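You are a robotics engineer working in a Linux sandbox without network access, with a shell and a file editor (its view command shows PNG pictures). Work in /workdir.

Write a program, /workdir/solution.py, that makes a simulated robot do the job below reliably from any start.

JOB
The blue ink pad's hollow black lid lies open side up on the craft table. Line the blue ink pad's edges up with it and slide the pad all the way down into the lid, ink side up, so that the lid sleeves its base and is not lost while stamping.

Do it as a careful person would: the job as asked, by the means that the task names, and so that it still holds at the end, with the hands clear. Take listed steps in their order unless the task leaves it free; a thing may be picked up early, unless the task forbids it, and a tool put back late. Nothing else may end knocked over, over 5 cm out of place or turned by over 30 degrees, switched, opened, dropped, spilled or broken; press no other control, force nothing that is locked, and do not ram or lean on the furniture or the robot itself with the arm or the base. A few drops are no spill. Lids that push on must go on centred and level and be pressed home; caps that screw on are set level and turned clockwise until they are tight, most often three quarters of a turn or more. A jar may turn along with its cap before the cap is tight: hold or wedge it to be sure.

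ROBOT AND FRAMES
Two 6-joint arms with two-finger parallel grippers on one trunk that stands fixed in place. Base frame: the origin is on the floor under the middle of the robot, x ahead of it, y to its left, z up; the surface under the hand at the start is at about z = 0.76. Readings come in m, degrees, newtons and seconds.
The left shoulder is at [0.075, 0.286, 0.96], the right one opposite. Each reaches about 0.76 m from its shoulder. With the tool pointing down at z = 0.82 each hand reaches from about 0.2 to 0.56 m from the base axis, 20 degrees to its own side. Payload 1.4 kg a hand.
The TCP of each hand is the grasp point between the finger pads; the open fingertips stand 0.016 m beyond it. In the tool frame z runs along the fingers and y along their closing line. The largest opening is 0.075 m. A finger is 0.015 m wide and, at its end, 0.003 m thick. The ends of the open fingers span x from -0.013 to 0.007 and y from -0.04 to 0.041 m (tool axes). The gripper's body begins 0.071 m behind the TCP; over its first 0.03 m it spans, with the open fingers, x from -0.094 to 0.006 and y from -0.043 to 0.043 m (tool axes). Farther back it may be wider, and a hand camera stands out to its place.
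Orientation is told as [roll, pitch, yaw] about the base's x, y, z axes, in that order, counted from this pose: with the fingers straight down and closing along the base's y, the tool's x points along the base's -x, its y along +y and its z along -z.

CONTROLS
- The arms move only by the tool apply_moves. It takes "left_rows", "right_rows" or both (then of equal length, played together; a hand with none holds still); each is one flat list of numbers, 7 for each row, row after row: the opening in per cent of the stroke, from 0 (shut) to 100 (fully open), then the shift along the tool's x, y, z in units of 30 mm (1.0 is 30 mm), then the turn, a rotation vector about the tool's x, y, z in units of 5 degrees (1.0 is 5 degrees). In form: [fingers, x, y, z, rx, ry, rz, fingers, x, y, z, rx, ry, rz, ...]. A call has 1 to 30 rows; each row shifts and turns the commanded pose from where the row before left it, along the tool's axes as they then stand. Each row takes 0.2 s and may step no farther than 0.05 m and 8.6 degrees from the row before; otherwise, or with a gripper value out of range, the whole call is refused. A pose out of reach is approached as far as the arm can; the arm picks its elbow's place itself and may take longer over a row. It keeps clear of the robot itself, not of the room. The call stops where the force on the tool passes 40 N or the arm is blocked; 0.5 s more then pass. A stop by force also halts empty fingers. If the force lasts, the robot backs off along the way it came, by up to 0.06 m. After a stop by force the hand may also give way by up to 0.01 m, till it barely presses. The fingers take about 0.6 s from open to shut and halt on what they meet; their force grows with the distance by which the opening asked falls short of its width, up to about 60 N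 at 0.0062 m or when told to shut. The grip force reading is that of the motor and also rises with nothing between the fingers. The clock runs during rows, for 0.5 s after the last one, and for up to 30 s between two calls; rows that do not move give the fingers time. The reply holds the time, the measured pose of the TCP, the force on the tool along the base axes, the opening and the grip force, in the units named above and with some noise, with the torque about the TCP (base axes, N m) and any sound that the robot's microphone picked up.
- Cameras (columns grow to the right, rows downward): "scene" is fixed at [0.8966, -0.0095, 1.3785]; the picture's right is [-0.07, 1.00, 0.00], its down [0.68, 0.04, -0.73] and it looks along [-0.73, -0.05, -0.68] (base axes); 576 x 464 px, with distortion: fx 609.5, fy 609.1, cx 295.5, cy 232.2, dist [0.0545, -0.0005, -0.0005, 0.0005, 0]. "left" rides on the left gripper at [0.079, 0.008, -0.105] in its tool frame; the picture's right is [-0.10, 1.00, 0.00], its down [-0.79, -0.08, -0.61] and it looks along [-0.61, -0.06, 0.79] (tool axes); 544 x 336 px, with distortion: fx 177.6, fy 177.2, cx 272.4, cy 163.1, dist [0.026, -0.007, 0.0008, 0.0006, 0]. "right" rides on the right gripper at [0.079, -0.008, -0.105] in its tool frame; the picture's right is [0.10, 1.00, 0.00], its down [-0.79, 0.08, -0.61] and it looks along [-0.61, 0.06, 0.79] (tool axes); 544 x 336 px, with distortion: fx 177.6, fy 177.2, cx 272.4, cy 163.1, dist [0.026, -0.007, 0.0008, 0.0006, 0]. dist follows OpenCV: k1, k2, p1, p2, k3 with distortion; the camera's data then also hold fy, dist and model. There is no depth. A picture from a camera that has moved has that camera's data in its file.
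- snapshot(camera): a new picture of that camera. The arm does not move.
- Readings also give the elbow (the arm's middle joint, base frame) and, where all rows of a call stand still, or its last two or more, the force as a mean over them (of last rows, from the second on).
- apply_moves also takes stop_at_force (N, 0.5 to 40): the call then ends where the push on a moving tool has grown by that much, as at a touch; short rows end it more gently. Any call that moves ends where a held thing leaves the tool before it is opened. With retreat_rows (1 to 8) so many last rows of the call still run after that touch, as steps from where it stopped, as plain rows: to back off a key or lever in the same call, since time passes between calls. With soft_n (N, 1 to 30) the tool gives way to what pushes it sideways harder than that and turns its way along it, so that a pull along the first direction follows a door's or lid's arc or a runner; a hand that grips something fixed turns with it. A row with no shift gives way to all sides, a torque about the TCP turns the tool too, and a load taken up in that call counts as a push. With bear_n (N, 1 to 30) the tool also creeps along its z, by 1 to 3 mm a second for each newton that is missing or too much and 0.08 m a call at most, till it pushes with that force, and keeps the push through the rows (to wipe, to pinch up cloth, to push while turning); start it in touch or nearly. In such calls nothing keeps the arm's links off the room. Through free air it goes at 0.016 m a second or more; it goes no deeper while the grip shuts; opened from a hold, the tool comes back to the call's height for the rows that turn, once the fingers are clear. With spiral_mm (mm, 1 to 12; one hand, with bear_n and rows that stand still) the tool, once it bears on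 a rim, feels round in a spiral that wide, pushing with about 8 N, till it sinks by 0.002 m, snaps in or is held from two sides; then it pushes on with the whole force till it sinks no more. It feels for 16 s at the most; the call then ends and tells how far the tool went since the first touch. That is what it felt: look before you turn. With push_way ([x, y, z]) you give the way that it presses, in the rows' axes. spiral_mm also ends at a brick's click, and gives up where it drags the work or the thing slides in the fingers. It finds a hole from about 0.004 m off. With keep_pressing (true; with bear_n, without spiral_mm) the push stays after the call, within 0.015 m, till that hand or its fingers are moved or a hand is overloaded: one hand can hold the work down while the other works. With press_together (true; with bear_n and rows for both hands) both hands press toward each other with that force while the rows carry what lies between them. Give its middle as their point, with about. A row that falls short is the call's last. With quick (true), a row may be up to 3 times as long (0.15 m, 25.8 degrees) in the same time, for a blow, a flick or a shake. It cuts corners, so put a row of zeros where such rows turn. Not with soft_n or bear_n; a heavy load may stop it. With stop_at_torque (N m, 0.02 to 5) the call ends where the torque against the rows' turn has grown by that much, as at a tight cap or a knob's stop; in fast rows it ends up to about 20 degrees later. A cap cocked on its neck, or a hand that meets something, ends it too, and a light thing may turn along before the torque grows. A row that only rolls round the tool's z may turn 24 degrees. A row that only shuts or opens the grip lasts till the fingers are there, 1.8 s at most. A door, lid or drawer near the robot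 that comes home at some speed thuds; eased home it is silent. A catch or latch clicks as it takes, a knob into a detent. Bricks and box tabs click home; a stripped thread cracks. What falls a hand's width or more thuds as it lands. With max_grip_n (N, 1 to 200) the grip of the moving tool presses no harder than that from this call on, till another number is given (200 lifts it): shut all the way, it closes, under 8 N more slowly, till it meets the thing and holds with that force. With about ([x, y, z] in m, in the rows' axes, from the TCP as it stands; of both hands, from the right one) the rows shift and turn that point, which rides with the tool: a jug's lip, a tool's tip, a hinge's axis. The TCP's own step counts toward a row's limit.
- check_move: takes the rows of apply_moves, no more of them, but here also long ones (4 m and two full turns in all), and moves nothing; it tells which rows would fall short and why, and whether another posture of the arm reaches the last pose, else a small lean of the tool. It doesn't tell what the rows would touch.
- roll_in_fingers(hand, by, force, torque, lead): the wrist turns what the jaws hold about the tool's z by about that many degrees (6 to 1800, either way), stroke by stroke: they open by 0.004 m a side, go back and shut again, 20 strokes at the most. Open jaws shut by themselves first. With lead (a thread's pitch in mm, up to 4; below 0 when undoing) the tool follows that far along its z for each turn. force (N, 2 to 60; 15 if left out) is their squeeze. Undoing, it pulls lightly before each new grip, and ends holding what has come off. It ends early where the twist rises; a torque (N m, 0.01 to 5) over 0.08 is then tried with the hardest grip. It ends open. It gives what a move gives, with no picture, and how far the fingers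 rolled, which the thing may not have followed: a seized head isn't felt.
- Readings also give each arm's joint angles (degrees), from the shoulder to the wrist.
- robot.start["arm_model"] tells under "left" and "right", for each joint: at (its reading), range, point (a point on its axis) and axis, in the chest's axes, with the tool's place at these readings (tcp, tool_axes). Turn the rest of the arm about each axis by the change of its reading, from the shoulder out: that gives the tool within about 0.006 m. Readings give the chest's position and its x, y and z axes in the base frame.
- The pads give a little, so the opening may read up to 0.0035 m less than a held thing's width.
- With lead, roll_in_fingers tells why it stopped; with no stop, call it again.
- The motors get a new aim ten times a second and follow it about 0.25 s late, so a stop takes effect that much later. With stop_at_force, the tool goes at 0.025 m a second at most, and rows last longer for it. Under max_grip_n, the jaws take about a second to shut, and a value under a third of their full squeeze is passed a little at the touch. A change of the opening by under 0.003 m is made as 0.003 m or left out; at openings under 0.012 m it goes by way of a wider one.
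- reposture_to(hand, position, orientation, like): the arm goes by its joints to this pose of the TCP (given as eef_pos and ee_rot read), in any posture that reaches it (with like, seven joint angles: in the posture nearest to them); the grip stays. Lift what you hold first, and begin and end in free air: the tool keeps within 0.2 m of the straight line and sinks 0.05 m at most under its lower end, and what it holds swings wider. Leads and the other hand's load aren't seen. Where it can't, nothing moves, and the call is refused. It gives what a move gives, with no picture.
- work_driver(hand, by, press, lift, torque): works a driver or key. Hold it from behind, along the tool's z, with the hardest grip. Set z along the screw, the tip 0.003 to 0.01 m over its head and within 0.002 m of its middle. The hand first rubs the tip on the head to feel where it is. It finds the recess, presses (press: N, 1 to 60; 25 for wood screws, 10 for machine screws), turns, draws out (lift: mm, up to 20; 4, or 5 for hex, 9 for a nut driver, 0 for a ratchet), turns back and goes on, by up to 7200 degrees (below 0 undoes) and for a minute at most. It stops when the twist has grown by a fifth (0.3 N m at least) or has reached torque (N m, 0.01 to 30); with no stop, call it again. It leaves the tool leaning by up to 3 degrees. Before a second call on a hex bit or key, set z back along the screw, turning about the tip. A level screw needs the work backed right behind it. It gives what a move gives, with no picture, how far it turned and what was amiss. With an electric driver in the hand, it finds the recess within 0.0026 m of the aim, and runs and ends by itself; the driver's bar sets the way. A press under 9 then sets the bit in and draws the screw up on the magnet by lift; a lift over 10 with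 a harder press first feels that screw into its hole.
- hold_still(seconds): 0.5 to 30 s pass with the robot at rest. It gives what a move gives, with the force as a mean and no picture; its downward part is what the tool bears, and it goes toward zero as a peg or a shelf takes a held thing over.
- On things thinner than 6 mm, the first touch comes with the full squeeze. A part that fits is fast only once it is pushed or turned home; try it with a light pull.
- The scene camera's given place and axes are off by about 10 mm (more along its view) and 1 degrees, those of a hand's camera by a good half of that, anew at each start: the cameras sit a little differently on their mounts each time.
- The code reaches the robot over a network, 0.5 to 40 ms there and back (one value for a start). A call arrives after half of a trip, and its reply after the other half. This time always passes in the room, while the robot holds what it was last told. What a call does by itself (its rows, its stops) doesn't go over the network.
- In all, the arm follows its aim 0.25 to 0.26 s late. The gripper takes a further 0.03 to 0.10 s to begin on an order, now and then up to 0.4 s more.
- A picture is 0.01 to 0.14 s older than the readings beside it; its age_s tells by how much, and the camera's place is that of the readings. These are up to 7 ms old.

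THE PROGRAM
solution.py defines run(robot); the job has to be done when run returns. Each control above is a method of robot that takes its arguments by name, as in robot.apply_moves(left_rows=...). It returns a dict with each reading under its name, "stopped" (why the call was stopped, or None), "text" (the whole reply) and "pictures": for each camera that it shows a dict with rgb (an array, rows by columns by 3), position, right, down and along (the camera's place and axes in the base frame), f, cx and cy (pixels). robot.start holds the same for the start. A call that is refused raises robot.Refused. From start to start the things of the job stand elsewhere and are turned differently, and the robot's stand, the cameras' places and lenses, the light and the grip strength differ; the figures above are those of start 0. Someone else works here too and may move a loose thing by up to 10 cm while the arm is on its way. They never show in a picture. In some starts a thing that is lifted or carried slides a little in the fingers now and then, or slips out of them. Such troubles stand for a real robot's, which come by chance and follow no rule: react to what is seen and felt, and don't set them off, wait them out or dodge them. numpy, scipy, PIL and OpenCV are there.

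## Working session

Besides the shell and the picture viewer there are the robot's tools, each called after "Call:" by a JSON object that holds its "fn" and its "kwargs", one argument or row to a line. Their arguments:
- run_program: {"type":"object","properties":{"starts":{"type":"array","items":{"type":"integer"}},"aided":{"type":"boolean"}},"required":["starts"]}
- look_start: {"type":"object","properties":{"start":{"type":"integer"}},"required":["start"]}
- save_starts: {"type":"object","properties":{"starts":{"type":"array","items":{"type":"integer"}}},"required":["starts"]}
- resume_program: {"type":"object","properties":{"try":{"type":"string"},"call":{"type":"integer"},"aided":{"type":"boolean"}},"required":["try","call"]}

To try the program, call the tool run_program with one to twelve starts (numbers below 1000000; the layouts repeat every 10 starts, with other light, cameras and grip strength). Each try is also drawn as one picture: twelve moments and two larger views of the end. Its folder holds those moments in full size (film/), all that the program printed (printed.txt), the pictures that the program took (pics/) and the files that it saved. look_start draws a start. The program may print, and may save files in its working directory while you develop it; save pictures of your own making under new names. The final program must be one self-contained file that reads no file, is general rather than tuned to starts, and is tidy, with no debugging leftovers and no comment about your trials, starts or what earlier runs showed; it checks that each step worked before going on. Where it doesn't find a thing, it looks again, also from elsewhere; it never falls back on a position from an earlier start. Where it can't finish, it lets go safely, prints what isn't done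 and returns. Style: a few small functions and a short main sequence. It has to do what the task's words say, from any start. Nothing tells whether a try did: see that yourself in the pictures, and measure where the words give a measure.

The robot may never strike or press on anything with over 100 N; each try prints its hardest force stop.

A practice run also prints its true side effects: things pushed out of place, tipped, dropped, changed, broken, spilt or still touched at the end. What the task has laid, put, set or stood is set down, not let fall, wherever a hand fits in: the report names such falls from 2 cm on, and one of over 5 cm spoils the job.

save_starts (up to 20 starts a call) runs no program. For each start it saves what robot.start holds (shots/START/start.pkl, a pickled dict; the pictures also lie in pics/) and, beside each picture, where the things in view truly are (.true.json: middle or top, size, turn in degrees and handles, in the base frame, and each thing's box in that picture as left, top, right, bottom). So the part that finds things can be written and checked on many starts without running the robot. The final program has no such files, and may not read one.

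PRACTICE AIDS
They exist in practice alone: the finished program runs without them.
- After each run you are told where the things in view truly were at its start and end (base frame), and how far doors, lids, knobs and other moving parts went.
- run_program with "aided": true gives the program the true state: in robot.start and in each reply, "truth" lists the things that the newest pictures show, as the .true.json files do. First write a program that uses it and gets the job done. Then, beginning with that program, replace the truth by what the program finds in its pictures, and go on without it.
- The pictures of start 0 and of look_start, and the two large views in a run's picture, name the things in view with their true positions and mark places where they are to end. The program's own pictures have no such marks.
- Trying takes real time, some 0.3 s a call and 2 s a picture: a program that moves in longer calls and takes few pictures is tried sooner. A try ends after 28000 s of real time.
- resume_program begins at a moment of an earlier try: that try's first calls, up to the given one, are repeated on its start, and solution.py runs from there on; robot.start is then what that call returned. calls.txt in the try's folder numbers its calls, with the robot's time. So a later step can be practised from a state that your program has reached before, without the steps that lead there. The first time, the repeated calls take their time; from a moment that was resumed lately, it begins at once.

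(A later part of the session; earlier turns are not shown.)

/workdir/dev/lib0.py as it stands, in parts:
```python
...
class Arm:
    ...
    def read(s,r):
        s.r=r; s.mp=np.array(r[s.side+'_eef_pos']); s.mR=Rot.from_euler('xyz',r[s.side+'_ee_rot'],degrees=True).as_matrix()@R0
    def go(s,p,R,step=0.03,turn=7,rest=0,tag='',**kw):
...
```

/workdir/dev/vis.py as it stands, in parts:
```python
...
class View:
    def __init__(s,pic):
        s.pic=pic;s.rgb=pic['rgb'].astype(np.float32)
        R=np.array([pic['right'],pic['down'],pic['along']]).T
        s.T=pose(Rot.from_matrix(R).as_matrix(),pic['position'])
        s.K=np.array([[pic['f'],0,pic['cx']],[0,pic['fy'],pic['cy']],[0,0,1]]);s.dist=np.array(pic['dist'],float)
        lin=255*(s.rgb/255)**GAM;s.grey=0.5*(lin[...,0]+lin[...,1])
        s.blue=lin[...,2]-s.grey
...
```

View /workdir/v.png

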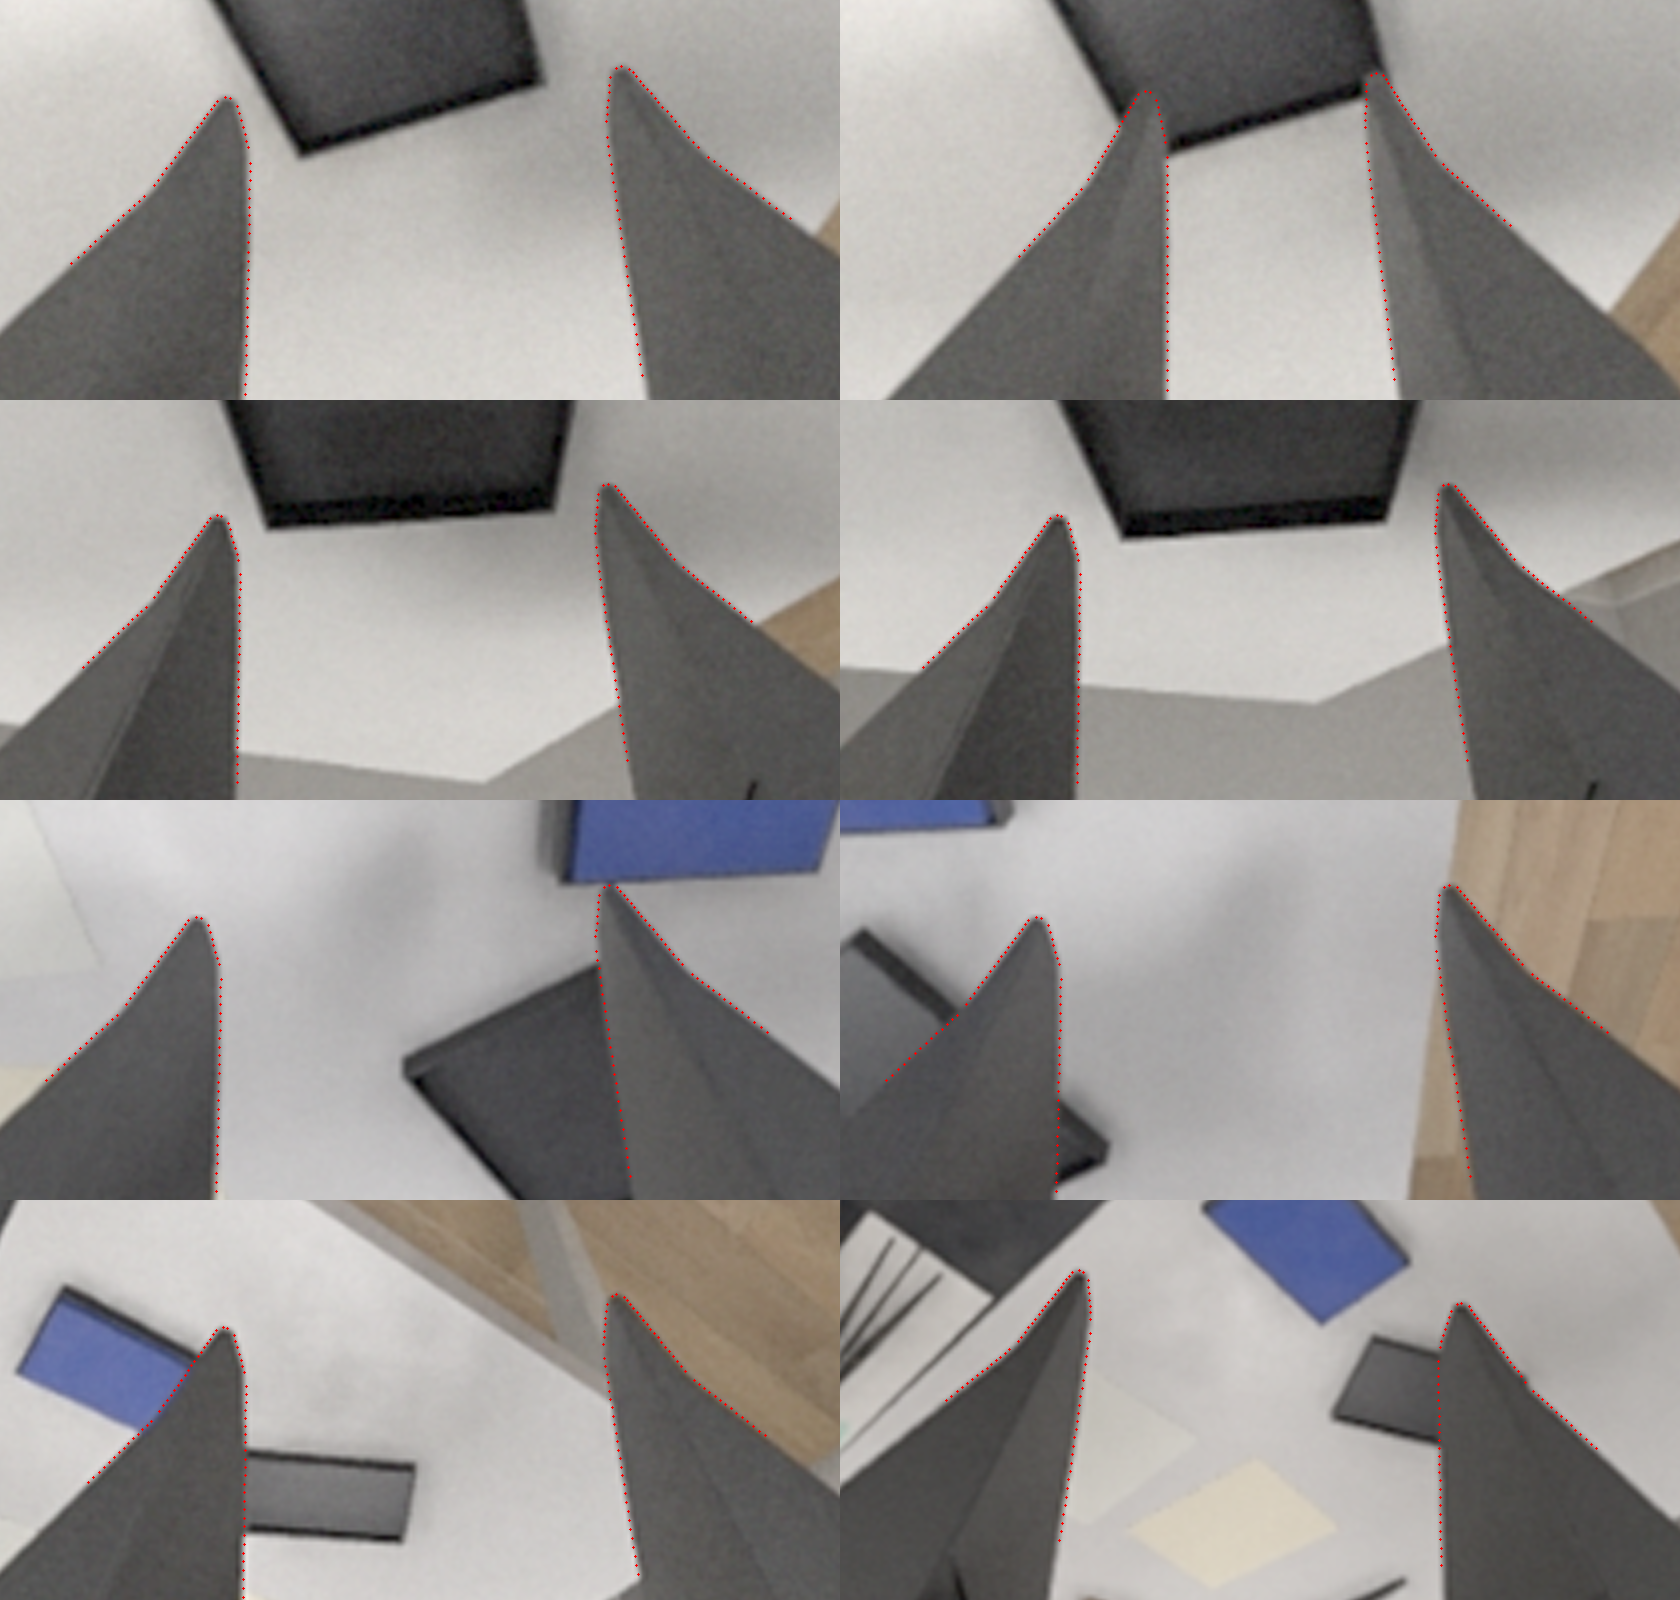

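```bash
cd /workdir/dev; cat > p1_vision.py <<'EOF'
"""Seat the blue ink pad in its upturned lid.

The hand camera measures the fingers, the pad and the lid by their outlines.  The pad is
taken by the upper half of its base, dipped into the lid corner first, drawn against the
lid's walls till the edges line up, laid level and let go.

Poses are 4x4 matrices in the frame of the arm's readings.  The frame of a thing has its
origin in the middle of its underside, x along its length and z up.
"""
import cv2
import numpy as np
from scipy.ndimage import map_coordinates
from scipy.spatial.transform import Rotation

inv, norm, rad = np.linalg.inv, np.linalg.norm, np.radians

TABLE = 0.76
BASE = np.array([[-0.053, -0.034, 0.0], [0.053, 0.034, 0.0105]])
FELT = np.array([[-0.050, -0.0308, 0.0105], [0.050, 0.0308, 0.0135]])
LID = np.array([[-0.0555, -0.0365, 0.0], [0.0555, 0.0365, 0.0104]])
RIM = LID[1, 2]
# A finger's outline as the hand camera sees it (tool axes, y from the finger's inner face).
FINGER = np.array([[7.1, 14.0, -28.2], [6.9, 7.5, -12.0], [6.4, 2.8, 16.0],
                   [5.6, 0.3, 16.0], [-5.9, -0.1, 14.4], [-36.2, 1.2, -20.5]]) / 1000
FINGER_ROOT = np.array([[8, 32, -62], [-80, 32, -62], [-80, 0, -62]]) / 1000
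PALM = np.array([[-0.094, -0.06, -0.1], [0.008, 0.06, -0.06]])
DOWN = np.diag([-1.0, 1.0, -1.0])


class Trouble(Exception):
    """A step did not work out; the job goes on from a fresh look."""


# ---------------------------------------------------------------- geometry

def pose(shift=(0, 0, 0), turn=(0, 0, 0)):
    T = np.eye(4)
    T[:3, :3], T[:3, 3] = Rotation.from_rotvec(turn).as_matrix(), shift
    return T


def between(A, B):
    """Shift and turn (six numbers, in A's axes) that lead from pose A to pose B."""
    D = inv(A) @ B
    return np.r_[D[:3, 3], Rotation.from_matrix(D[:3, :3]).as_rotvec()]


def moved(T, d):
    return T @ pose(d[:3], d[3:])


def apply(T, points):
    return np.asarray(points) @ T[:3, :3].T + T[:3, 3]


def corners(box):
    return np.array([[x, y, z] for x in box[:, 0] for y in box[:, 1] for z in box[:, 2]])


def spread(xy, z, tilt, yaw):
    """How far a pose may be off: millimetres across and up, degrees of tilt and yaw."""
    return np.r_[np.array([xy, xy, z]) / 1000, rad([tilt, tilt, yaw])]


# ---------------------------------------------------------------- seeing

class View:
    """A picture with its camera; `hidden` lists the point clouds that block the view."""

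    def __init__(self, picture, mount=np.eye(4)):
        axes = np.array([picture["right"], picture["down"], picture["along"]]).T
        self.pose = pose(picture["position"], Rotation.from_matrix(axes).as_rotvec()) @ mount
        self.eye = self.pose[:3, 3]
        self.picture, self.hidden = picture, []
        light = (255 * (picture["rgb"] / 255.0) ** 1.6).astype(np.float32)
        self.bright = light[..., :2].mean(axis=2)
        self.not_blue = self.bright - light[..., 2]

    def project(self, points):
        p = (points - self.eye) @ self.pose[:3, :3]
        x, y = (np.clip(p[..., k] / np.maximum(p[..., 2], 1e-3), -2, 2) for k in (0, 1))
        k1, k2, p1, p2, k3 = self.picture["dist"]
        r2 = np.minimum(x * x + y * y, 4)
        gain = 1 + r2 * (k1 + r2 * (k2 + r2 * k3))
        u = x * gain + 2 * p1 * x * y + p2 * (r2 + 2 * x * x)
        v = y * gain + 2 * p2 * x * y + p1 * (r2 + 2 * y * y)
        return np.stack([u * self.picture["f"] + self.picture["cx"],
                         v * self.picture["fy"] + self.picture["cy"]], axis=-1)

    def clear(self, pixels, clouds=()):
        """Which pixels lie in the picture and beside all that blocks the view."""
        free = ((pixels > 2) & (pixels < np.array(self.bright.shape[::-1]) - 3)).all(axis=-1)
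        for cloud in [*self.hidden, *clouds]:
            hull = cv2.convexHull(self.project(cloud).astype(np.float32))[:, 0].astype(float)
            side = np.roll(hull, -1, axis=0) - hull
            out = np.c_[side[:, 1], -side[:, 0]] / (norm(side, axis=1)[:, None] + 1e-9)
            free &= (pixels @ out.T - (hull * out).sum(axis=1)).max(axis=-1) > 1.0
        return free


def along_line(a, b, gap):
    """Points on the line from a to b, each with the line's direction."""
    n = max(2, int(norm(b - a) / gap))
    return np.c_[a + np.outer((np.arange(n) + 1) / (n + 1), b - a), np.tile((b - a) / norm(b - a), (n, 1))]


def outline(view, T, points):
    """Points round the silhouette of a convex thing, running clockwise in the picture."""
    ring = points[cv2.convexHull(view.project(apply(T, points)).astype(np.float32), returnPoints=False)[:, 0]]
    return np.vstack([along_line(a, b, 0.0015) for a, b in zip(ring, np.roll(ring, -1, axis=0))])


def lid_edges(view, T):
    return [(view.bright, outline(view, T, corners(LID)), [])]


def pad_edges(view, T):
    felt = corners(FELT)
    return [(view.bright, outline(view, T, corners(BASE)), [apply(T, felt)]),
            (view.not_blue, outline(view, T, felt[1::2]), [])]


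def finger_points(points, width):
    return [(points + [0, width / 2, 0]) * [1, side, 1] for side in (-1, 1)]


def finger_edges(view, width):
    first, second = finger_points(FINGER, width)
    lines = [along_line(a, b, 0.0012) for f in (first, second[::-1]) for a, b in zip(f, f[1:])]
    return [(view.bright, np.vstack(lines), [])]


def find_steps(image, pixels, out, reach):
    """Place and height of the steepest rise of the image near each pixel, going outward."""
    way = np.arange(-reach - 2, reach + 2.1, 0.25)
    spots = pixels[:, None] + way[:, None] * out[:, None]
    profile = sum(map_coordinates(image, (spots + k * out[:, None, ::-1] * [1, -1]).T[::-1], order=1,
                                  mode="nearest").T for k in (-0.7, 0, 0.7)) / 3
    rise = (profile[:, 8:] - profile[:, :-8] + profile[:, 6:-2] - profile[:, 2:-6]) / 2
    best = rise[:, 4:-4].argmax(axis=1)
    near = np.take_along_axis(rise, best[:, None] + np.arange(9), axis=1)
    weight = np.maximum(near - 0.6 * near[:, 4:5], 0) + 1e-9
    offset = way[best + 8] + weight @ np.linspace(-1, 1, 9) / weight.sum(axis=1)
    return pixels + offset[:, None] * out, np.where((best > 0) & (best < 8 * reach), near[:, 4], 0)


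def match_edges(view, T, edges, reach):
    """Model points, their outward normals, the edge found for each and whether it is in view."""
    parts = []
    for image, line, behind in edges(view, T):
        pixels = view.project(apply(T, line[:, :3]))
        ahead = view.project(apply(T, line[:, :3] + 1e-4 * line[:, 3:])) - pixels
        out = ahead[:, ::-1] * [1, -1] / (norm(ahead, axis=1)[:, None] + 1e-12)
        found, rise = find_steps(image, pixels, out, reach)
        shown = view.clear(pixels, behind)
        good = shown & view.clear(found, behind) & (rise > max(4, 0.2 * np.percentile(rise, 90)))
        parts.append((line[good, :3], out[good], found[good], shown))
    return [np.concatenate(column) for column in zip(*parts)]


def fit(view, edges, guess, doubt, reach=4):
    """The pose that lays the edges on the picture, how many points agree, and their share."""
    T = guess
    for r in [r for r in (20, 14, 10, 7, 5, 4, 3) if r <= reach] + [2, 2]:
        points, out, found, shown = match_edges(view, T, edges, r)

        def miss(T):
            return ((view.project(apply(T, points)) - found) * out).sum(axis=1)

        for _ in range(3):
            error = miss(T)
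            J = np.stack([(miss(moved(T, 1e-5 * e)) - error) / 1e-5 for e in np.eye(6)], axis=1)
            scale = max(0.4, r / 4)
            weight = 0.4 / (scale ** 2 + error ** 2)
            H = J.T @ (J * weight[:, None]) + np.diag(doubt ** -2.0)
            T = moved(T, -np.linalg.solve(H, J.T @ (weight * error) + between(guess, T) / doubt ** 2))
    agree = int((abs(miss(T)) < 0.7).sum())
    return T, agree, agree / max(1, shown.sum())


def top_view(view, image, height, cell):
    """The picture laid onto a level plane: its values, where they are valid, and their places."""
    x, y = np.meshgrid(np.arange(0.15, 0.85, cell), np.arange(-0.5, 0.5, cell))
    places = np.stack([x, y, np.full_like(x, height)], axis=-1)
    pixels = view.project(places)
    flat = cv2.remap(image, pixels.astype(np.float32), None, cv2.INTER_LINEAR)
    return flat, view.clear(pixels).astype(np.float32), places


def rectangles(view, image, box, cell=0.003):
    """Level poses where the image is low inside the box and high on all its sides, best first."""
    flat, valid, places = top_view(view, image, TABLE + 0.008, cell)
    x, y = np.meshgrid(*[np.arange(-28, 29) * cell] * 2)

    def mean(region):
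        kernel = (region / region.sum()).astype(np.float32)
        seen = cv2.filter2D(valid, -1, kernel)
        return np.where(seen > 0.3, cv2.filter2D(flat * valid, -1, kernel) / np.maximum(seen, 0.3), np.nan)

    yaws, scores = rad(np.arange(0, 180, 7.5)), []
    for yaw in yaws:
        u, v = x * np.cos(yaw) + y * np.sin(yaw), y * np.cos(yaw) - x * np.sin(yaw)
        beyond = np.maximum(abs(u) - box[1, 0], abs(v) - box[1, 1])
        sides = [(s * w - half == beyond) for w, half in zip((u, v), box[1]) for s in (-1, 1)]
        steps = [mean(side & (beyond > 0) & (beyond < 0.012)) - mean(side & (beyond < 0) & (beyond > -0.012))
                 for side in sides]
        scores.append(np.sort(np.nan_to_num(steps), axis=0).transpose(1, 2, 0) @ [0.4, 0.4, 0.1, 0.1])
    best, turn = np.max(scores, axis=0), np.argmax(scores, axis=0)
    peaks = np.argwhere((best == cv2.dilate(best, np.ones((15, 15)))) & (best > 0.5 * best.max()) & (best > 0.1))
    peaks = sorted(map(tuple, peaks), key=lambda p: -best[p])[:4]
    return [pose([*places[p][:2], TABLE], [0, 0, yaws[turn[p]]]) for p in peaks]


def search(view, name, doubt):
    """The pose of the pad or the lid, wherever it is in the view, or None."""
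    blue = np.clip(-view.not_blue / (view.bright + 8), 0, 1)
    if name == "pad":
        guesses, edges = rectangles(view, -blue, FELT), pad_edges
    else:
        guesses, edges = rectangles(view, np.log(view.bright + 8) + 2 * blue, LID), lid_edges
    for guess in guesses:
        T, agree, share = fit(view, edges, guess, doubt, reach=10)
        face = view.project(apply(T, corners(FELT)[1::2] * [0.5, 0.5, 1]))
        colour = [view.picture["rgb"][int(v), int(u)] + 10.0 for u, v in face[view.clear(face)]]
        if agree > 100 and share > 0.6 and colour:
            red, green, blue = np.median(colour, axis=0)
            if (blue > 1.4 * red) == (name == "pad") and red < 1.4 * green:
                return T
    return None
EOF
cat > t5.py <<'EOF'
exec(open('p1_vision.py').read())
import pickle,json,time,sys
np.set_printoptions(suppress=True,linewidth=200)
def show(d): return f'{(d[:3]*1000).round(1)} {np.degrees(d[3:]).round(1)}'
for i in range(20):
    s=pickle.load(open(f'../shots/{i}/start.pkl','rb'))
    tr={t['name']:t for t in json.load(open(f'../shots/{i}/pics/000_scene.true.json'))['things']}
    for cam in sys.argv[1:]:
      v=View(s['pictures'][cam]);o=f'{i} {cam}';t0=time.time()
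      if cam!='scene':
          Tt=np.eye(4);Tt[:3,:3]=Rotation.from_euler('xyz',s[cam+'_ee_rot'],degrees=True).as_matrix()@DOWN;Tt[:3,3]=s[cam+'_eef_pos']
          v.hidden=[apply(Tt,c) for c in finger_points(np.vstack([FINGER,FINGER_ROOT]),0.075)+[corners(PALM)]]
      for n,k in(('pad','ink pad'),('lid','ink pad lid')):
        T=search(v,n,spread(20,10,2,10))
        if T is None:o+=f' {n} NONE';continue
        W=pose([*tr[k]['centre'][:2],0.76],[0,0,rad(tr[k]['yaw']+180)])
        o+=f' {n} {show(between(W,T))} '+str(np.round(fit(v,pad_edges if n=="pad" else lid_edges,T,spread(1,1,1,1))[1:],2))
      print(o,round(time.time()-t0,1))
EOF
python3 t5.py scene left right
```

```text
0 scene pad [ 1.9 -6.5 -3.8] [-0.6 -0.1  0.6] [415.   1.] lid [-0.6 -4.4 -6. ] [-0.7  0.5  0.8] [245.   1.] 2.6
0 left pad [ 5.1 -6.3  6. ] [-2.   1.1  2. ] [203.   1.] lid [ 4.4 -6.3  1.3] [-0.1  0.8  2.5] [202.     0.99] 2.6
0 right pad [ 0.2 17.  -5.5] [1.4 1.1 3. ] [345.   1.] lid [ 15.4  19.4 -13.9] [ 2.3 -0.3  3.3] [124.   1.] 2.5
1 scene pad [ 14.5  -5.8 -16.2] [-1.1 -1.8 -0.3] [376.     0.97] lid [ 10.  -12.8 -10.3] [-1.6 -1.5 -0.4] [256.   1.] 2.5
1 left pad [ -7.5 -19.2  25.7] [-5.   0.5  0.1] [373.     0.99] lid [  2.8 -67.2 -17.1] [ 6.6 -5.2 89. ] [117.   1.] 2.8
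1 right pad [  1.4 -12.6   2.4] [-0.9 -1.4  0.8] [300.     0.93] lid NONE 2.8
2 scene pad [-11.7 -12.7   4. ] [0.3 0.1 0.5] [347.   1.] lid [-15.6  -2.2   0.6] [-0.7  0.3  0.7] [256.   1.] 2.7
2 left pad [ 1.5  7.9 -5.7] [-1.3 -2.5 -2.8] [386.   1.] lid [ 1.6 -0.4 -0.5] [-0.5 -1.9 -3.4] [191.     0.98] 2.6
2 right pad [  2.2 -16.9 -22.9] [-0.6  1.9 -1.3] [346.   1.] lid [ -6.5 -18.4 -29.7] [ 1.   2.5 -1.2] [256.   1.] 2.7
3 scene pad [ 8.8  7.8 11.4] [ 0.4 -0.4 -0.7] [347.   1.] lid [11.7  1.4 10.3] [-0.2 -0.2 -0.5] [256.   1.] 2.6
3 left pad [-9.7 -9.9 -2.7] [-2.9 -0.2 -2. ] [388.   1.] lid [-14.7  -5.5   0.3] [ 0.2  0.4 -2.2] [153.   1.] 2.5
3 right pad [ -5.2 -10.1  -3.1] [ 0.3  0.3 -1.4] [381.   1.] lid [-13.2  -8.   -3.2] [ 0.7  1.3 -1.8] [118.   1.] 2.5
4 scene pad [-19.4  -0.2  16.1] [-0.1  0.6 -0.3] [415.   1.] lid [-16.    8.5  14.2] [-0.6  1.1 -0.1] [256.   1.] 2.5
4 left pad [-26.7 -21.2   9.2] [-4.5  1.  -3.2] [195.     0.87] lid [-36.7 -11.3  10.4] [-2.   1.4 -2.8] [197.     0.99] 2.5
4 right pad [13.9  5.7  2.2] [ 1.3 -3.6 -1.7] [343.    0.9] lid NONE 2.5
5 scene pad [ 2.3 -8.4 -2.5] [-0.8  0.4  0.5] [414.   1.] lid [-1.8 -7.6 -5.1] [-0.1  0.7  0.5] [256.   1.] 2.4
5 left pad [-4.  -9.2 12.3] [-4.4 -0.   1.6] [360.     0.94] lid [-3.5 -3.3 12.6] [-2.   1.1  1.8] [193.   1.] 2.6
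5 right pad [ -6.3 -11.7  -9.2] [ 0.3  3.3 -0.7] [413.   1.] lid NONE 2.9
6 scene pad [-5.9  8.9 -6.9] [ 1.4 -0.4 -1. ] [344.     0.99] lid [ -1.6  11.1 -10.4] [ 0.1 -0.2 -0.6] [256.   1.] 2.7
6 left pad [ 0.1 -4.5 -6.6] [-2.6 -2.  -2.7] [388.   1.] lid [-5.2 -7.2  1.4] [-0.7 -0.6 -3.5] [160.   1.] 2.7
6 right pad [ 6.3 -5.3 11.8] [ 2.  -0.4 -1.9] [347.   1.] lid [  4.2 -13.3   9. ] [ 1.5 -1.1 -1.8] [256.   1.] 2.7
7 scene pad [ 2.4 17.  -3.1] [ 0.3  0.9 -0.6] [414.   1.] lid [ 9.8 11.9 -5.4] [ 0.1  0.4 -0.6] [256.   1.] 2.6
7 left pad [14.  -5.4 -4.7] [-2.1 -0.1  1.5] [277.     0.92] lid [14.1 -3.9  3. ] [-0.5 -1.1  2.2] [256.   1.] 2.7
7 right pad [ 6.9 11.8 10. ] [ 0.4 -0.3  2.1] [307.     0.83] lid NONE 2.7
8 scene pad [-11.   -8.3   9.1] [ 0.   0.4 -0.4] [415.   1.] lid [-13.2  -1.4   6.5] [-0.1  0.9 -0.2] [256.   1.] 2.6
8 left pad [-1.3  5.3  1.1] [-1.9  1.8  2. ] [208.   1.] lid [ 7.5 12.9 -1.5] [1.  2.3 1.7] [176.     0.97] 2.6
8 right pad [  9.2 -18.2   1.2] [ 0.1 -1.8 -4.8] [303.     0.97] lid NONE 2.7
9 scene pad [ 0.3  1.8 -3.1] [-0.2 -0.1 -0.4] [387.     0.99] lid [ 0.9  0.1 -3.5] [-0.5  0.1 -0.4] [256.   1.] 2.6
9 left pad [ -7.4 -16.5  -0.4] [-2.8  0.3 -1.9] [163.     0.95] lid [-16.8 -11.7   1.4] [-0.8  0.9 -1.2] [256.   1.] 2.7
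9 right pad NONE lid NONE 2.8
10 scene pad [-4.5  5.8  6.7] [ 0.9  1.2 -0. ] [414.   1.] lid [-1.1  7.3  2.6] [ 1.1  0.3 -0. ] [256.   1.] 2.6
10 left pad [  2.5 -12.9  -4.9] [-2.   0.3  1.6] [388.   1.] lid [-0.8 -4.8 -2.2] [0.7 0.9 1.2] [126.   1.] 2.6
10 right pad [-5.3 20.2 -2.8] [0.3 1.2 2.1] [322.     0.98] lid NONE 2.7
11 scene pad [-15.6  -9.3   2. ] [-1.1  0.9  0.8] [414.   1.] lid [-14.4   0.7   2.6] [-1.3  1.1  0.8] [256.   1.] 2.7
11 left pad NONE lid NONE 2.9
11 right pad [9.7 0.5 0.5] [-0.4 -1.9  1.1] [267.   1.] lid NONE 3.0
12 scene pad [ -7.5   1.3 -11.9] [ 0.   0.8 -0.5] [411.     0.99] lid [ -5.5   2.3 -12. ] [-0.4  1.  -0.5] [256.   1.] 3.0
12 left pad [  0.9   2.4 -13.9] [-0.9 -1.6 -2.3] [388.   1.] lid [-1.5 -0.3 -7.4] [ 1.3 -1.3 -2.7] [175.     0.97] 2.9
12 right pad [ 2.  -5.7 -6.4] [-0.2 -1.5 -0.9] [291.     0.99] lid NONE 3.1
13 scene pad [-11.1   0.1   0.6] [ 0.4 -0.2  0.4] [347.   1.] lid [-8.9  8.8 -2.1] [-0.4 -0.2  0.5] [256.   1.] 2.9
13 left pad [-18.8 -17.5 -10.9] [-4.3  0.1 -2.2] [336.     0.87] lid [-23.7  -3.7  -1.5] [ 0.6  0.5 -2.3] [163.   1.] 2.7
13 right pad [-11.2   1.8  -0.1] [ 1.3  1.  -0.9] [364.     0.94] lid NONE 2.8
14 scene pad [ 2.8 -8.9  9. ] [ 0.2 -0.7  0.7] [414.   1.] lid [ 0.7 -9.2 11.5] [-0.   0.4  1. ] [256.   1.] 2.7
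14 left pad [-11.4  -4.6  14.9] [-2.6 -0.5 -3. ] [266.     0.97] lid [-20.1  -9.   10. ] [-2.   1.1 -3.4] [166.   1.] 2.8
14 right pad [31.6  6.7 -2.8] [ 1.5 -2.6 -1.7] [342.     0.99] lid NONE 2.9
15 scene pad [  5.9  10.1 -14.1] [-0.6  0.8 -0.5] [348.   1.] lid [ 12.    1.  -11.7] [-0.5 -0.  -0.8] [256.   1.] 2.8
15 left pad [ -4.8 -15.9  13.3] [-5.1 -0.5  1.9] [367.     0.95] lid NONE 2.8
15 right pad [-23.   -9.9   6.1] [-1.6  3.  -1.4] [345.   1.] lid [-26.4  -0.4  -3.3] [ 1.7  1.9 -0.7] [144.   1.] 2.7
16 scene pad [15.3 -2.  -2.9] [ 1.2 -1.7  0.7] [369.     0.95] lid [13.3 -9.8  2.4] [-1.  -1.2  0.9] [256.   1.] 2.7
16 left pad [-6.2 -6.7  3.8] [-3.4 -1.8 -3.2] [354.   1.] lid [-13.2  -8.1  10.6] [-1.3 -1.  -3.2] [256.   1.] 2.7
16 right pad [19.9 -9.7 12.6] [ 2.7 -1.2 -3. ] [347.   1.] lid [ 15.8 -27.6  10.1] [ 1.3 -1.9 -2.8] [256.   1.] 2.6
17 scene pad [-18.7   7.9  14.7] [1.5 0.7 0.8] [347.   1.] lid [-11.2  20.7   8.7] [1.  0.2 1. ] [256.   1.] 2.5
17 left pad [12.6 -8.5  7.7] [-2.3 -0.4  2.1] [288.     0.98] lid [10.3 -8.2 10.5] [-0.5 -0.4  2.2] [256.   1.] 2.5
17 right pad [5.5 7.7 0.5] [ 0.4 -0.9  1.7] [381.   1.] lid NONE 2.7
18 scene pad [ 5.1 -7.2  4.1] [-0.4 -1.5  0.5] [347.   1.] lid [ 2.8 -7.8  8.8] [-0.9 -0.9  0.7] [256.   1.] 2.6
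18 left pad [-9.   2.4 -2.4] [-0.5  3.   2.4] [171.     0.94] lid [-1.1 14.4 -9. ] [2.9 2.  2.7] [200.   1.] 2.6
18 right pad [ 9.3 -5.2  7.4] [ 0.5 -2.  -4.5] [271.   1.] lid NONE 2.8
19 scene pad [-5.9  2.6 -0.2] [ 0.3  1.  -0.3] [347.   1.] lid [-4.4  5.5 -5.3] [-0.1  0.9 -0.2] [256.   1.] 2.7
19 left pad [-8.3 -7.6  2.4] [-2.3  1.5 -1.6] [159.     0.98] lid [-14.   -4.7   0.7] [-0.1  0.4 -0.4] [199.     0.99] 2.7
19 right pad [-20.3  21.7  -2.4] [-1.1 -0.5 91.5] [123.     0.75] lid NONE 2.7
```

```bash
cd /workdir && ls -la . dev runs && cat dev/p1_vision.py
```

```text
.:
total 10804
drwxr-xr-x  7 agent agent    4096 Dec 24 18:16 .
drwxr-xr-x 22 root  root     4096 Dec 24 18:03 ..
drwxr-xr-x  2 agent agent    4096 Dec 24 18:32 dev
-rw-r--r--  1 agent agent 3253416 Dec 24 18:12 m0.png
-rw-r--r--  1 agent agent 3429113 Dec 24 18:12 m1.png
drwxr-xr-x  2 agent agent    4096 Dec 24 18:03 pics
drwxr-xr-x  5 agent agent    4096 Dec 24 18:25 runs
drwxr-xr-x 22 agent agent    4096 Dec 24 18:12 shots
-rw-r--r--  1 agent agent    3426 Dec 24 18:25 solution.py
drwxr-xr-x  3 agent agent    4096 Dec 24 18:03 start0
-rw-r--r--  1 agent agent 2213518 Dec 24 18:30 v.png
-rw-r--r--  1 agent agent 2122108 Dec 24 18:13 z.png

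dev:
total 80
drwxr-xr-x 2 agent agent  4096 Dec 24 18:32 .
drwxr-xr-x 7 agent agent  4096 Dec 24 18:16 ..
-rw-r--r-- 1 agent agent  1561 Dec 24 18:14 kin.py
-rw-r--r-- 1 agent agent  2149 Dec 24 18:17 lib0.py
-rw-r--r-- 1 agent agent   592 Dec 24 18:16 mont.py
-rw-r--r-- 1 agent agent 10554 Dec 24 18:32 p1_vision.py
-rw-r--r-- 1 agent agent 16573 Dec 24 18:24 t1.pkl
-rw-r--r-- 1 agent agent   968 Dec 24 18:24 t1.py
-rw-r--r-- 1 agent agent  2079 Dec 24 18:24 t2.py
-rw-r--r-- 1 agent agent  1631 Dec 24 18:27 t3.py
-rw-r--r-- 1 agent agent  3630 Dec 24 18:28 t4.py
-rw-r--r-- 1 agent agent  1102 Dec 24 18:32 t5.py
-rw-r--r-- 1 agent agent  4854 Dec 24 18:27 vis.py

runs:
total 20
drwxr-xr-x 5 agent agent 4096 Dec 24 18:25 .
drwxr-xr-x 7 agent agent 4096 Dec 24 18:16 ..
drwxr-xr-x 4 agent agent 4096 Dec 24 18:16 002_start5
drwxr-xr-x 4 agent agent 4096 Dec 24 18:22 003_start6
drwxr-xr-x 4 agent agent 4096 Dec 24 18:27 004_start16
"""Seat the blue ink pad in its upturned lid.

The hand camera measures the fingers, the pad and the lid by their outlines.  The pad is
taken by the upper half of its base, dipped into the lid corner first, drawn against the
lid's walls till the edges line up, laid level and let go.

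Poses are 4x4 matrices in the frame of the arm's readings.  The frame of a thing has its
origin in the middle of its underside, x along its length and z up.
"""
import cv2
import numpy as np
from scipy.ndimage import map_coordinates
from scipy.spatial.transform import Rotation

inv, norm, rad = np.linalg.inv, np.linalg.norm, np.radians

TABLE = 0.76
BASE = np.array([[-0.053, -0.034, 0.0], [0.053, 0.034, 0.0105]])
FELT = np.array([[-0.050, -0.0308, 0.0105], [0.050, 0.0308, 0.0135]])
LID = np.array([[-0.0555, -0.0365, 0.0], [0.0555, 0.0365, 0.0104]])
RIM = LID[1, 2]
# A finger's outline as the hand camera sees it (tool axes, y from the finger's inner face).
FINGER = np.array([[7.1, 14.0, -28.2], [6.9, 7.5, -12.0], [6.4, 2.8, 16.0],
                   [5.6, 0.3, 16.0], [-5.9, -0.1, 14.4], [-36.2, 1.2, -20.5]]) / 1000
FINGER_ROOT = np.array([[8, 32, -62], [-80, 32, -62], [-80, 0, -62]]) / 1000
PALM = np.array([[-0.094, -0.06, -0.1], [0.008, 0.06, -0.06]])
DOWN = np.diag([-1.0, 1.0, -1.0])


class Trouble(Exception):
    """A step did not work out; the job goes on from a fresh look."""


# ---------------------------------------------------------------- geometry

def pose(shift=(0, 0, 0), turn=(0, 0, 0)):
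    T = np.eye(4)
    T[:3, :3], T[:3, 3] = Rotation.from_rotvec(turn).as_matrix(), shift
    return T


def between(A, B):
    """Shift and turn (six numbers, in A's axes) that lead from pose A to pose B."""
    D = inv(A) @ B
    return np.r_[D[:3, 3], Rotation.from_matrix(D[:3, :3]).as_rotvec()]


def moved(T, d):
    return T @ pose(d[:3], d[3:])


def apply(T, points):
    return np.asarray(points) @ T[:3, :3].T + T[:3, 3]


def corners(box):
    return np.array([[x, y, z] for x in box[:, 0] for y in box[:, 1] for z in box[:, 2]])


def spread(xy, z, tilt, yaw):
    """How far a pose may be off: millimetres across and up, degrees of tilt and yaw."""
    return np.r_[np.array([xy, xy, z]) / 1000, rad([tilt, tilt, yaw])]


# ---------------------------------------------------------------- seeing

class View:
    """A picture with its camera; `hidden` lists the point clouds that block the view."""

    def __init__(self, picture, mount=np.eye(4)):
        axes = np.array([picture["right"], picture["down"], picture["along"]]).T
        self.pose = pose(picture["position"], Rotation.from_matrix(axes).as_rotvec()) @ mount
        self.eye = self.pose[:3, 3]
        self.picture, self.hidden = picture, []
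        light = (255 * (picture["rgb"] / 255.0) ** 1.6).astype(np.float32)
        self.bright = light[..., :2].mean(axis=2)
        self.not_blue = self.bright - light[..., 2]

    def project(self, points):
        p = (points - self.eye) @ self.pose[:3, :3]
        x, y = (np.clip(p[..., k] / np.maximum(p[..., 2], 1e-3), -2, 2) for k in (0, 1))
        k1, k2, p1, p2, k3 = self.picture["dist"]
        r2 = np.minimum(x * x + y * y, 4)
        gain = 1 + r2 * (k1 + r2 * (k2 + r2 * k3))
        u = x * gain + 2 * p1 * x * y + p2 * (r2 + 2 * x * x)
        v = y * gain + 2 * p2 * x * y + p1 * (r2 + 2 * y * y)
        return np.stack([u * self.picture["f"] + self.picture["cx"],
                         v * self.picture["fy"] + self.picture["cy"]], axis=-1)

    def clear(self, pixels, clouds=()):
        """Which pixels lie in the picture and beside all that blocks the view."""
        free = ((pixels > 2) & (pixels < np.array(self.bright.shape[::-1]) - 3)).all(axis=-1)
        for cloud in [*self.hidden, *clouds]:
            hull = cv2.convexHull(self.project(cloud).astype(np.float32))[:, 0].astype(float)
            side = np.roll(hull, -1, axis=0) - hull
            out = np.c_[side[:, 1], -side[:, 0]] / (norm(side, axis=1)[:, None] + 1e-9)
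            free &= (pixels @ out.T - (hull * out).sum(axis=1)).max(axis=-1) > 1.0
        return free


def along_line(a, b, gap):
    """Points on the line from a to b, each with the line's direction."""
    n = max(2, int(norm(b - a) / gap))
    return np.c_[a + np.outer((np.arange(n) + 1) / (n + 1), b - a), np.tile((b - a) / norm(b - a), (n, 1))]


def outline(view, T, points):
    """Points round the silhouette of a convex thing, running clockwise in the picture."""
    ring = points[cv2.convexHull(view.project(apply(T, points)).astype(np.float32), returnPoints=False)[:, 0]]
    return np.vstack([along_line(a, b, 0.0015) for a, b in zip(ring, np.roll(ring, -1, axis=0))])


def lid_edges(view, T):
    return [(view.bright, outline(view, T, corners(LID)), [])]


def pad_edges(view, T):
    felt = corners(FELT)
    return [(view.bright, outline(view, T, corners(BASE)), [apply(T, felt)]),
            (view.not_blue, outline(view, T, felt[1::2]), [])]


def finger_points(points, width):
    return [(points + [0, width / 2, 0]) * [1, side, 1] for side in (-1, 1)]


def finger_edges(view, width):
    first, second = finger_points(FINGER, width)
    lines = [along_line(a, b, 0.0012) for f in (first, second[::-1]) for a, b in zip(f, f[1:])]
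    return [(view.bright, np.vstack(lines), [])]


def find_steps(image, pixels, out, reach):
    """Place and height of the steepest rise of the image near each pixel, going outward."""
    way = np.arange(-reach - 2, reach + 2.1, 0.25)
    spots = pixels[:, None] + way[:, None] * out[:, None]
    profile = sum(map_coordinates(image, (spots + k * out[:, None, ::-1] * [1, -1]).T[::-1], order=1,
                                  mode="nearest").T for k in (-0.7, 0, 0.7)) / 3
    rise = (profile[:, 8:] - profile[:, :-8] + profile[:, 6:-2] - profile[:, 2:-6]) / 2
    best = rise[:, 4:-4].argmax(axis=1)
    near = np.take_along_axis(rise, best[:, None] + np.arange(9), axis=1)
    weight = np.maximum(near - 0.6 * near[:, 4:5], 0) + 1e-9
    offset = way[best + 8] + weight @ np.linspace(-1, 1, 9) / weight.sum(axis=1)
    return pixels + offset[:, None] * out, np.where((best > 0) & (best < 8 * reach), near[:, 4], 0)


def match_edges(view, T, edges, reach):
    """Model points, their outward normals, the edge found for each and whether it is in view."""
    parts = []
    for image, line, behind in edges(view, T):
        pixels = view.project(apply(T, line[:, :3]))
        ahead = view.project(apply(T, line[:, :3] + 1e-4 * line[:, 3:])) - pixels
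        out = ahead[:, ::-1] * [1, -1] / (norm(ahead, axis=1)[:, None] + 1e-12)
        found, rise = find_steps(image, pixels, out, reach)
        shown = view.clear(pixels, behind)
        good = shown & view.clear(found, behind) & (rise > max(4, 0.2 * np.percentile(rise, 90)))
        parts.append((line[good, :3], out[good], found[good], shown))
    return [np.concatenate(column) for column in zip(*parts)]


def fit(view, edges, guess, doubt, reach=4):
    """The pose that lays the edges on the picture, how many points agree, and their share."""
    T = guess
    for r in [r for r in (20, 14, 10, 7, 5, 4, 3) if r <= reach] + [2, 2]:
        points, out, found, shown = match_edges(view, T, edges, r)

        def miss(T):
            return ((view.project(apply(T, points)) - found) * out).sum(axis=1)

        for _ in range(3):
            error = miss(T)
            J = np.stack([(miss(moved(T, 1e-5 * e)) - error) / 1e-5 for e in np.eye(6)], axis=1)
            scale = max(0.4, r / 4)
            weight = 0.4 / (scale ** 2 + error ** 2)
            H = J.T @ (J * weight[:, None]) + np.diag(doubt ** -2.0)
            T = moved(T, -np.linalg.solve(H, J.T @ (weight * error) + between(guess, T) / doubt ** 2))
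    agree = int((abs(miss(T)) < 0.7).sum())
    return T, agree, agree / max(1, shown.sum())


def top_view(view, image, height, cell):
    """The picture laid onto a level plane: its values, where they are valid, and their places."""
    x, y = np.meshgrid(np.arange(0.15, 0.85, cell), np.arange(-0.5, 0.5, cell))
    places = np.stack([x, y, np.full_like(x, height)], axis=-1)
    pixels = view.project(places)
    flat = cv2.remap(image, pixels.astype(np.float32), None, cv2.INTER_LINEAR)
    return flat, view.clear(pixels).astype(np.float32), places


def rectangles(view, image, box, cell=0.003):
    """Level poses where the image is low inside the box and high on all its sides, best first."""
    flat, valid, places = top_view(view, image, TABLE + 0.008, cell)
    x, y = np.meshgrid(*[np.arange(-28, 29) * cell] * 2)

    def mean(region):
        kernel = (region / region.sum()).astype(np.float32)
        seen = cv2.filter2D(valid, -1, kernel)
        return np.where(seen > 0.3, cv2.filter2D(flat * valid, -1, kernel) / np.maximum(seen, 0.3), np.nan)

    yaws, scores = rad(np.arange(0, 180, 7.5)), []
    for yaw in yaws:
        u, v = x * np.cos(yaw) + y * np.sin(yaw), y * np.cos(yaw) - x * np.sin(yaw)
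        beyond = np.maximum(abs(u) - box[1, 0], abs(v) - box[1, 1])
        sides = [(s * w - half == beyond) for w, half in zip((u, v), box[1]) for s in (-1, 1)]
        steps = [mean(side & (beyond > 0) & (beyond < 0.012)) - mean(side & (beyond < 0) & (beyond > -0.012))
                 for side in sides]
        scores.append(np.sort(np.nan_to_num(steps), axis=0).transpose(1, 2, 0) @ [0.4, 0.4, 0.1, 0.1])
    best, turn = np.max(scores, axis=0), np.argmax(scores, axis=0)
    peaks = np.argwhere((best == cv2.dilate(best, np.ones((15, 15)))) & (best > 0.5 * best.max()) & (best > 0.1))
    peaks = sorted(map(tuple, peaks), key=lambda p: -best[p])[:4]
    return [pose([*places[p][:2], TABLE], [0, 0, yaws[turn[p]]]) for p in peaks]


def search(view, name, doubt):
    """The pose of the pad or the lid, wherever it is in the view, or None."""
    blue = np.clip(-view.not_blue / (view.bright + 8), 0, 1)
    if name == "pad":
        guesses, edges = rectangles(view, -blue, FELT), pad_edges
    else:
        guesses, edges = rectangles(view, np.log(view.bright + 8) + 2 * blue, LID), lid_edges
    for guess in guesses:
        T, agree, share = fit(view, edges, guess, doubt, reach=10)
        face = view.project(apply(T, corners(FELT)[1::2] * [0.5, 0.5, 1]))
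        colour = [view.picture["rgb"][int(v), int(u)] + 10.0 for u, v in face[view.clear(face)]]
        if agree > 100 and share > 0.6 and colour:
            red, green, blue = np.median(colour, axis=0)
            if (blue > 1.4 * red) == (name == "pad") and red < 1.4 * green:
                return T
    return None
```

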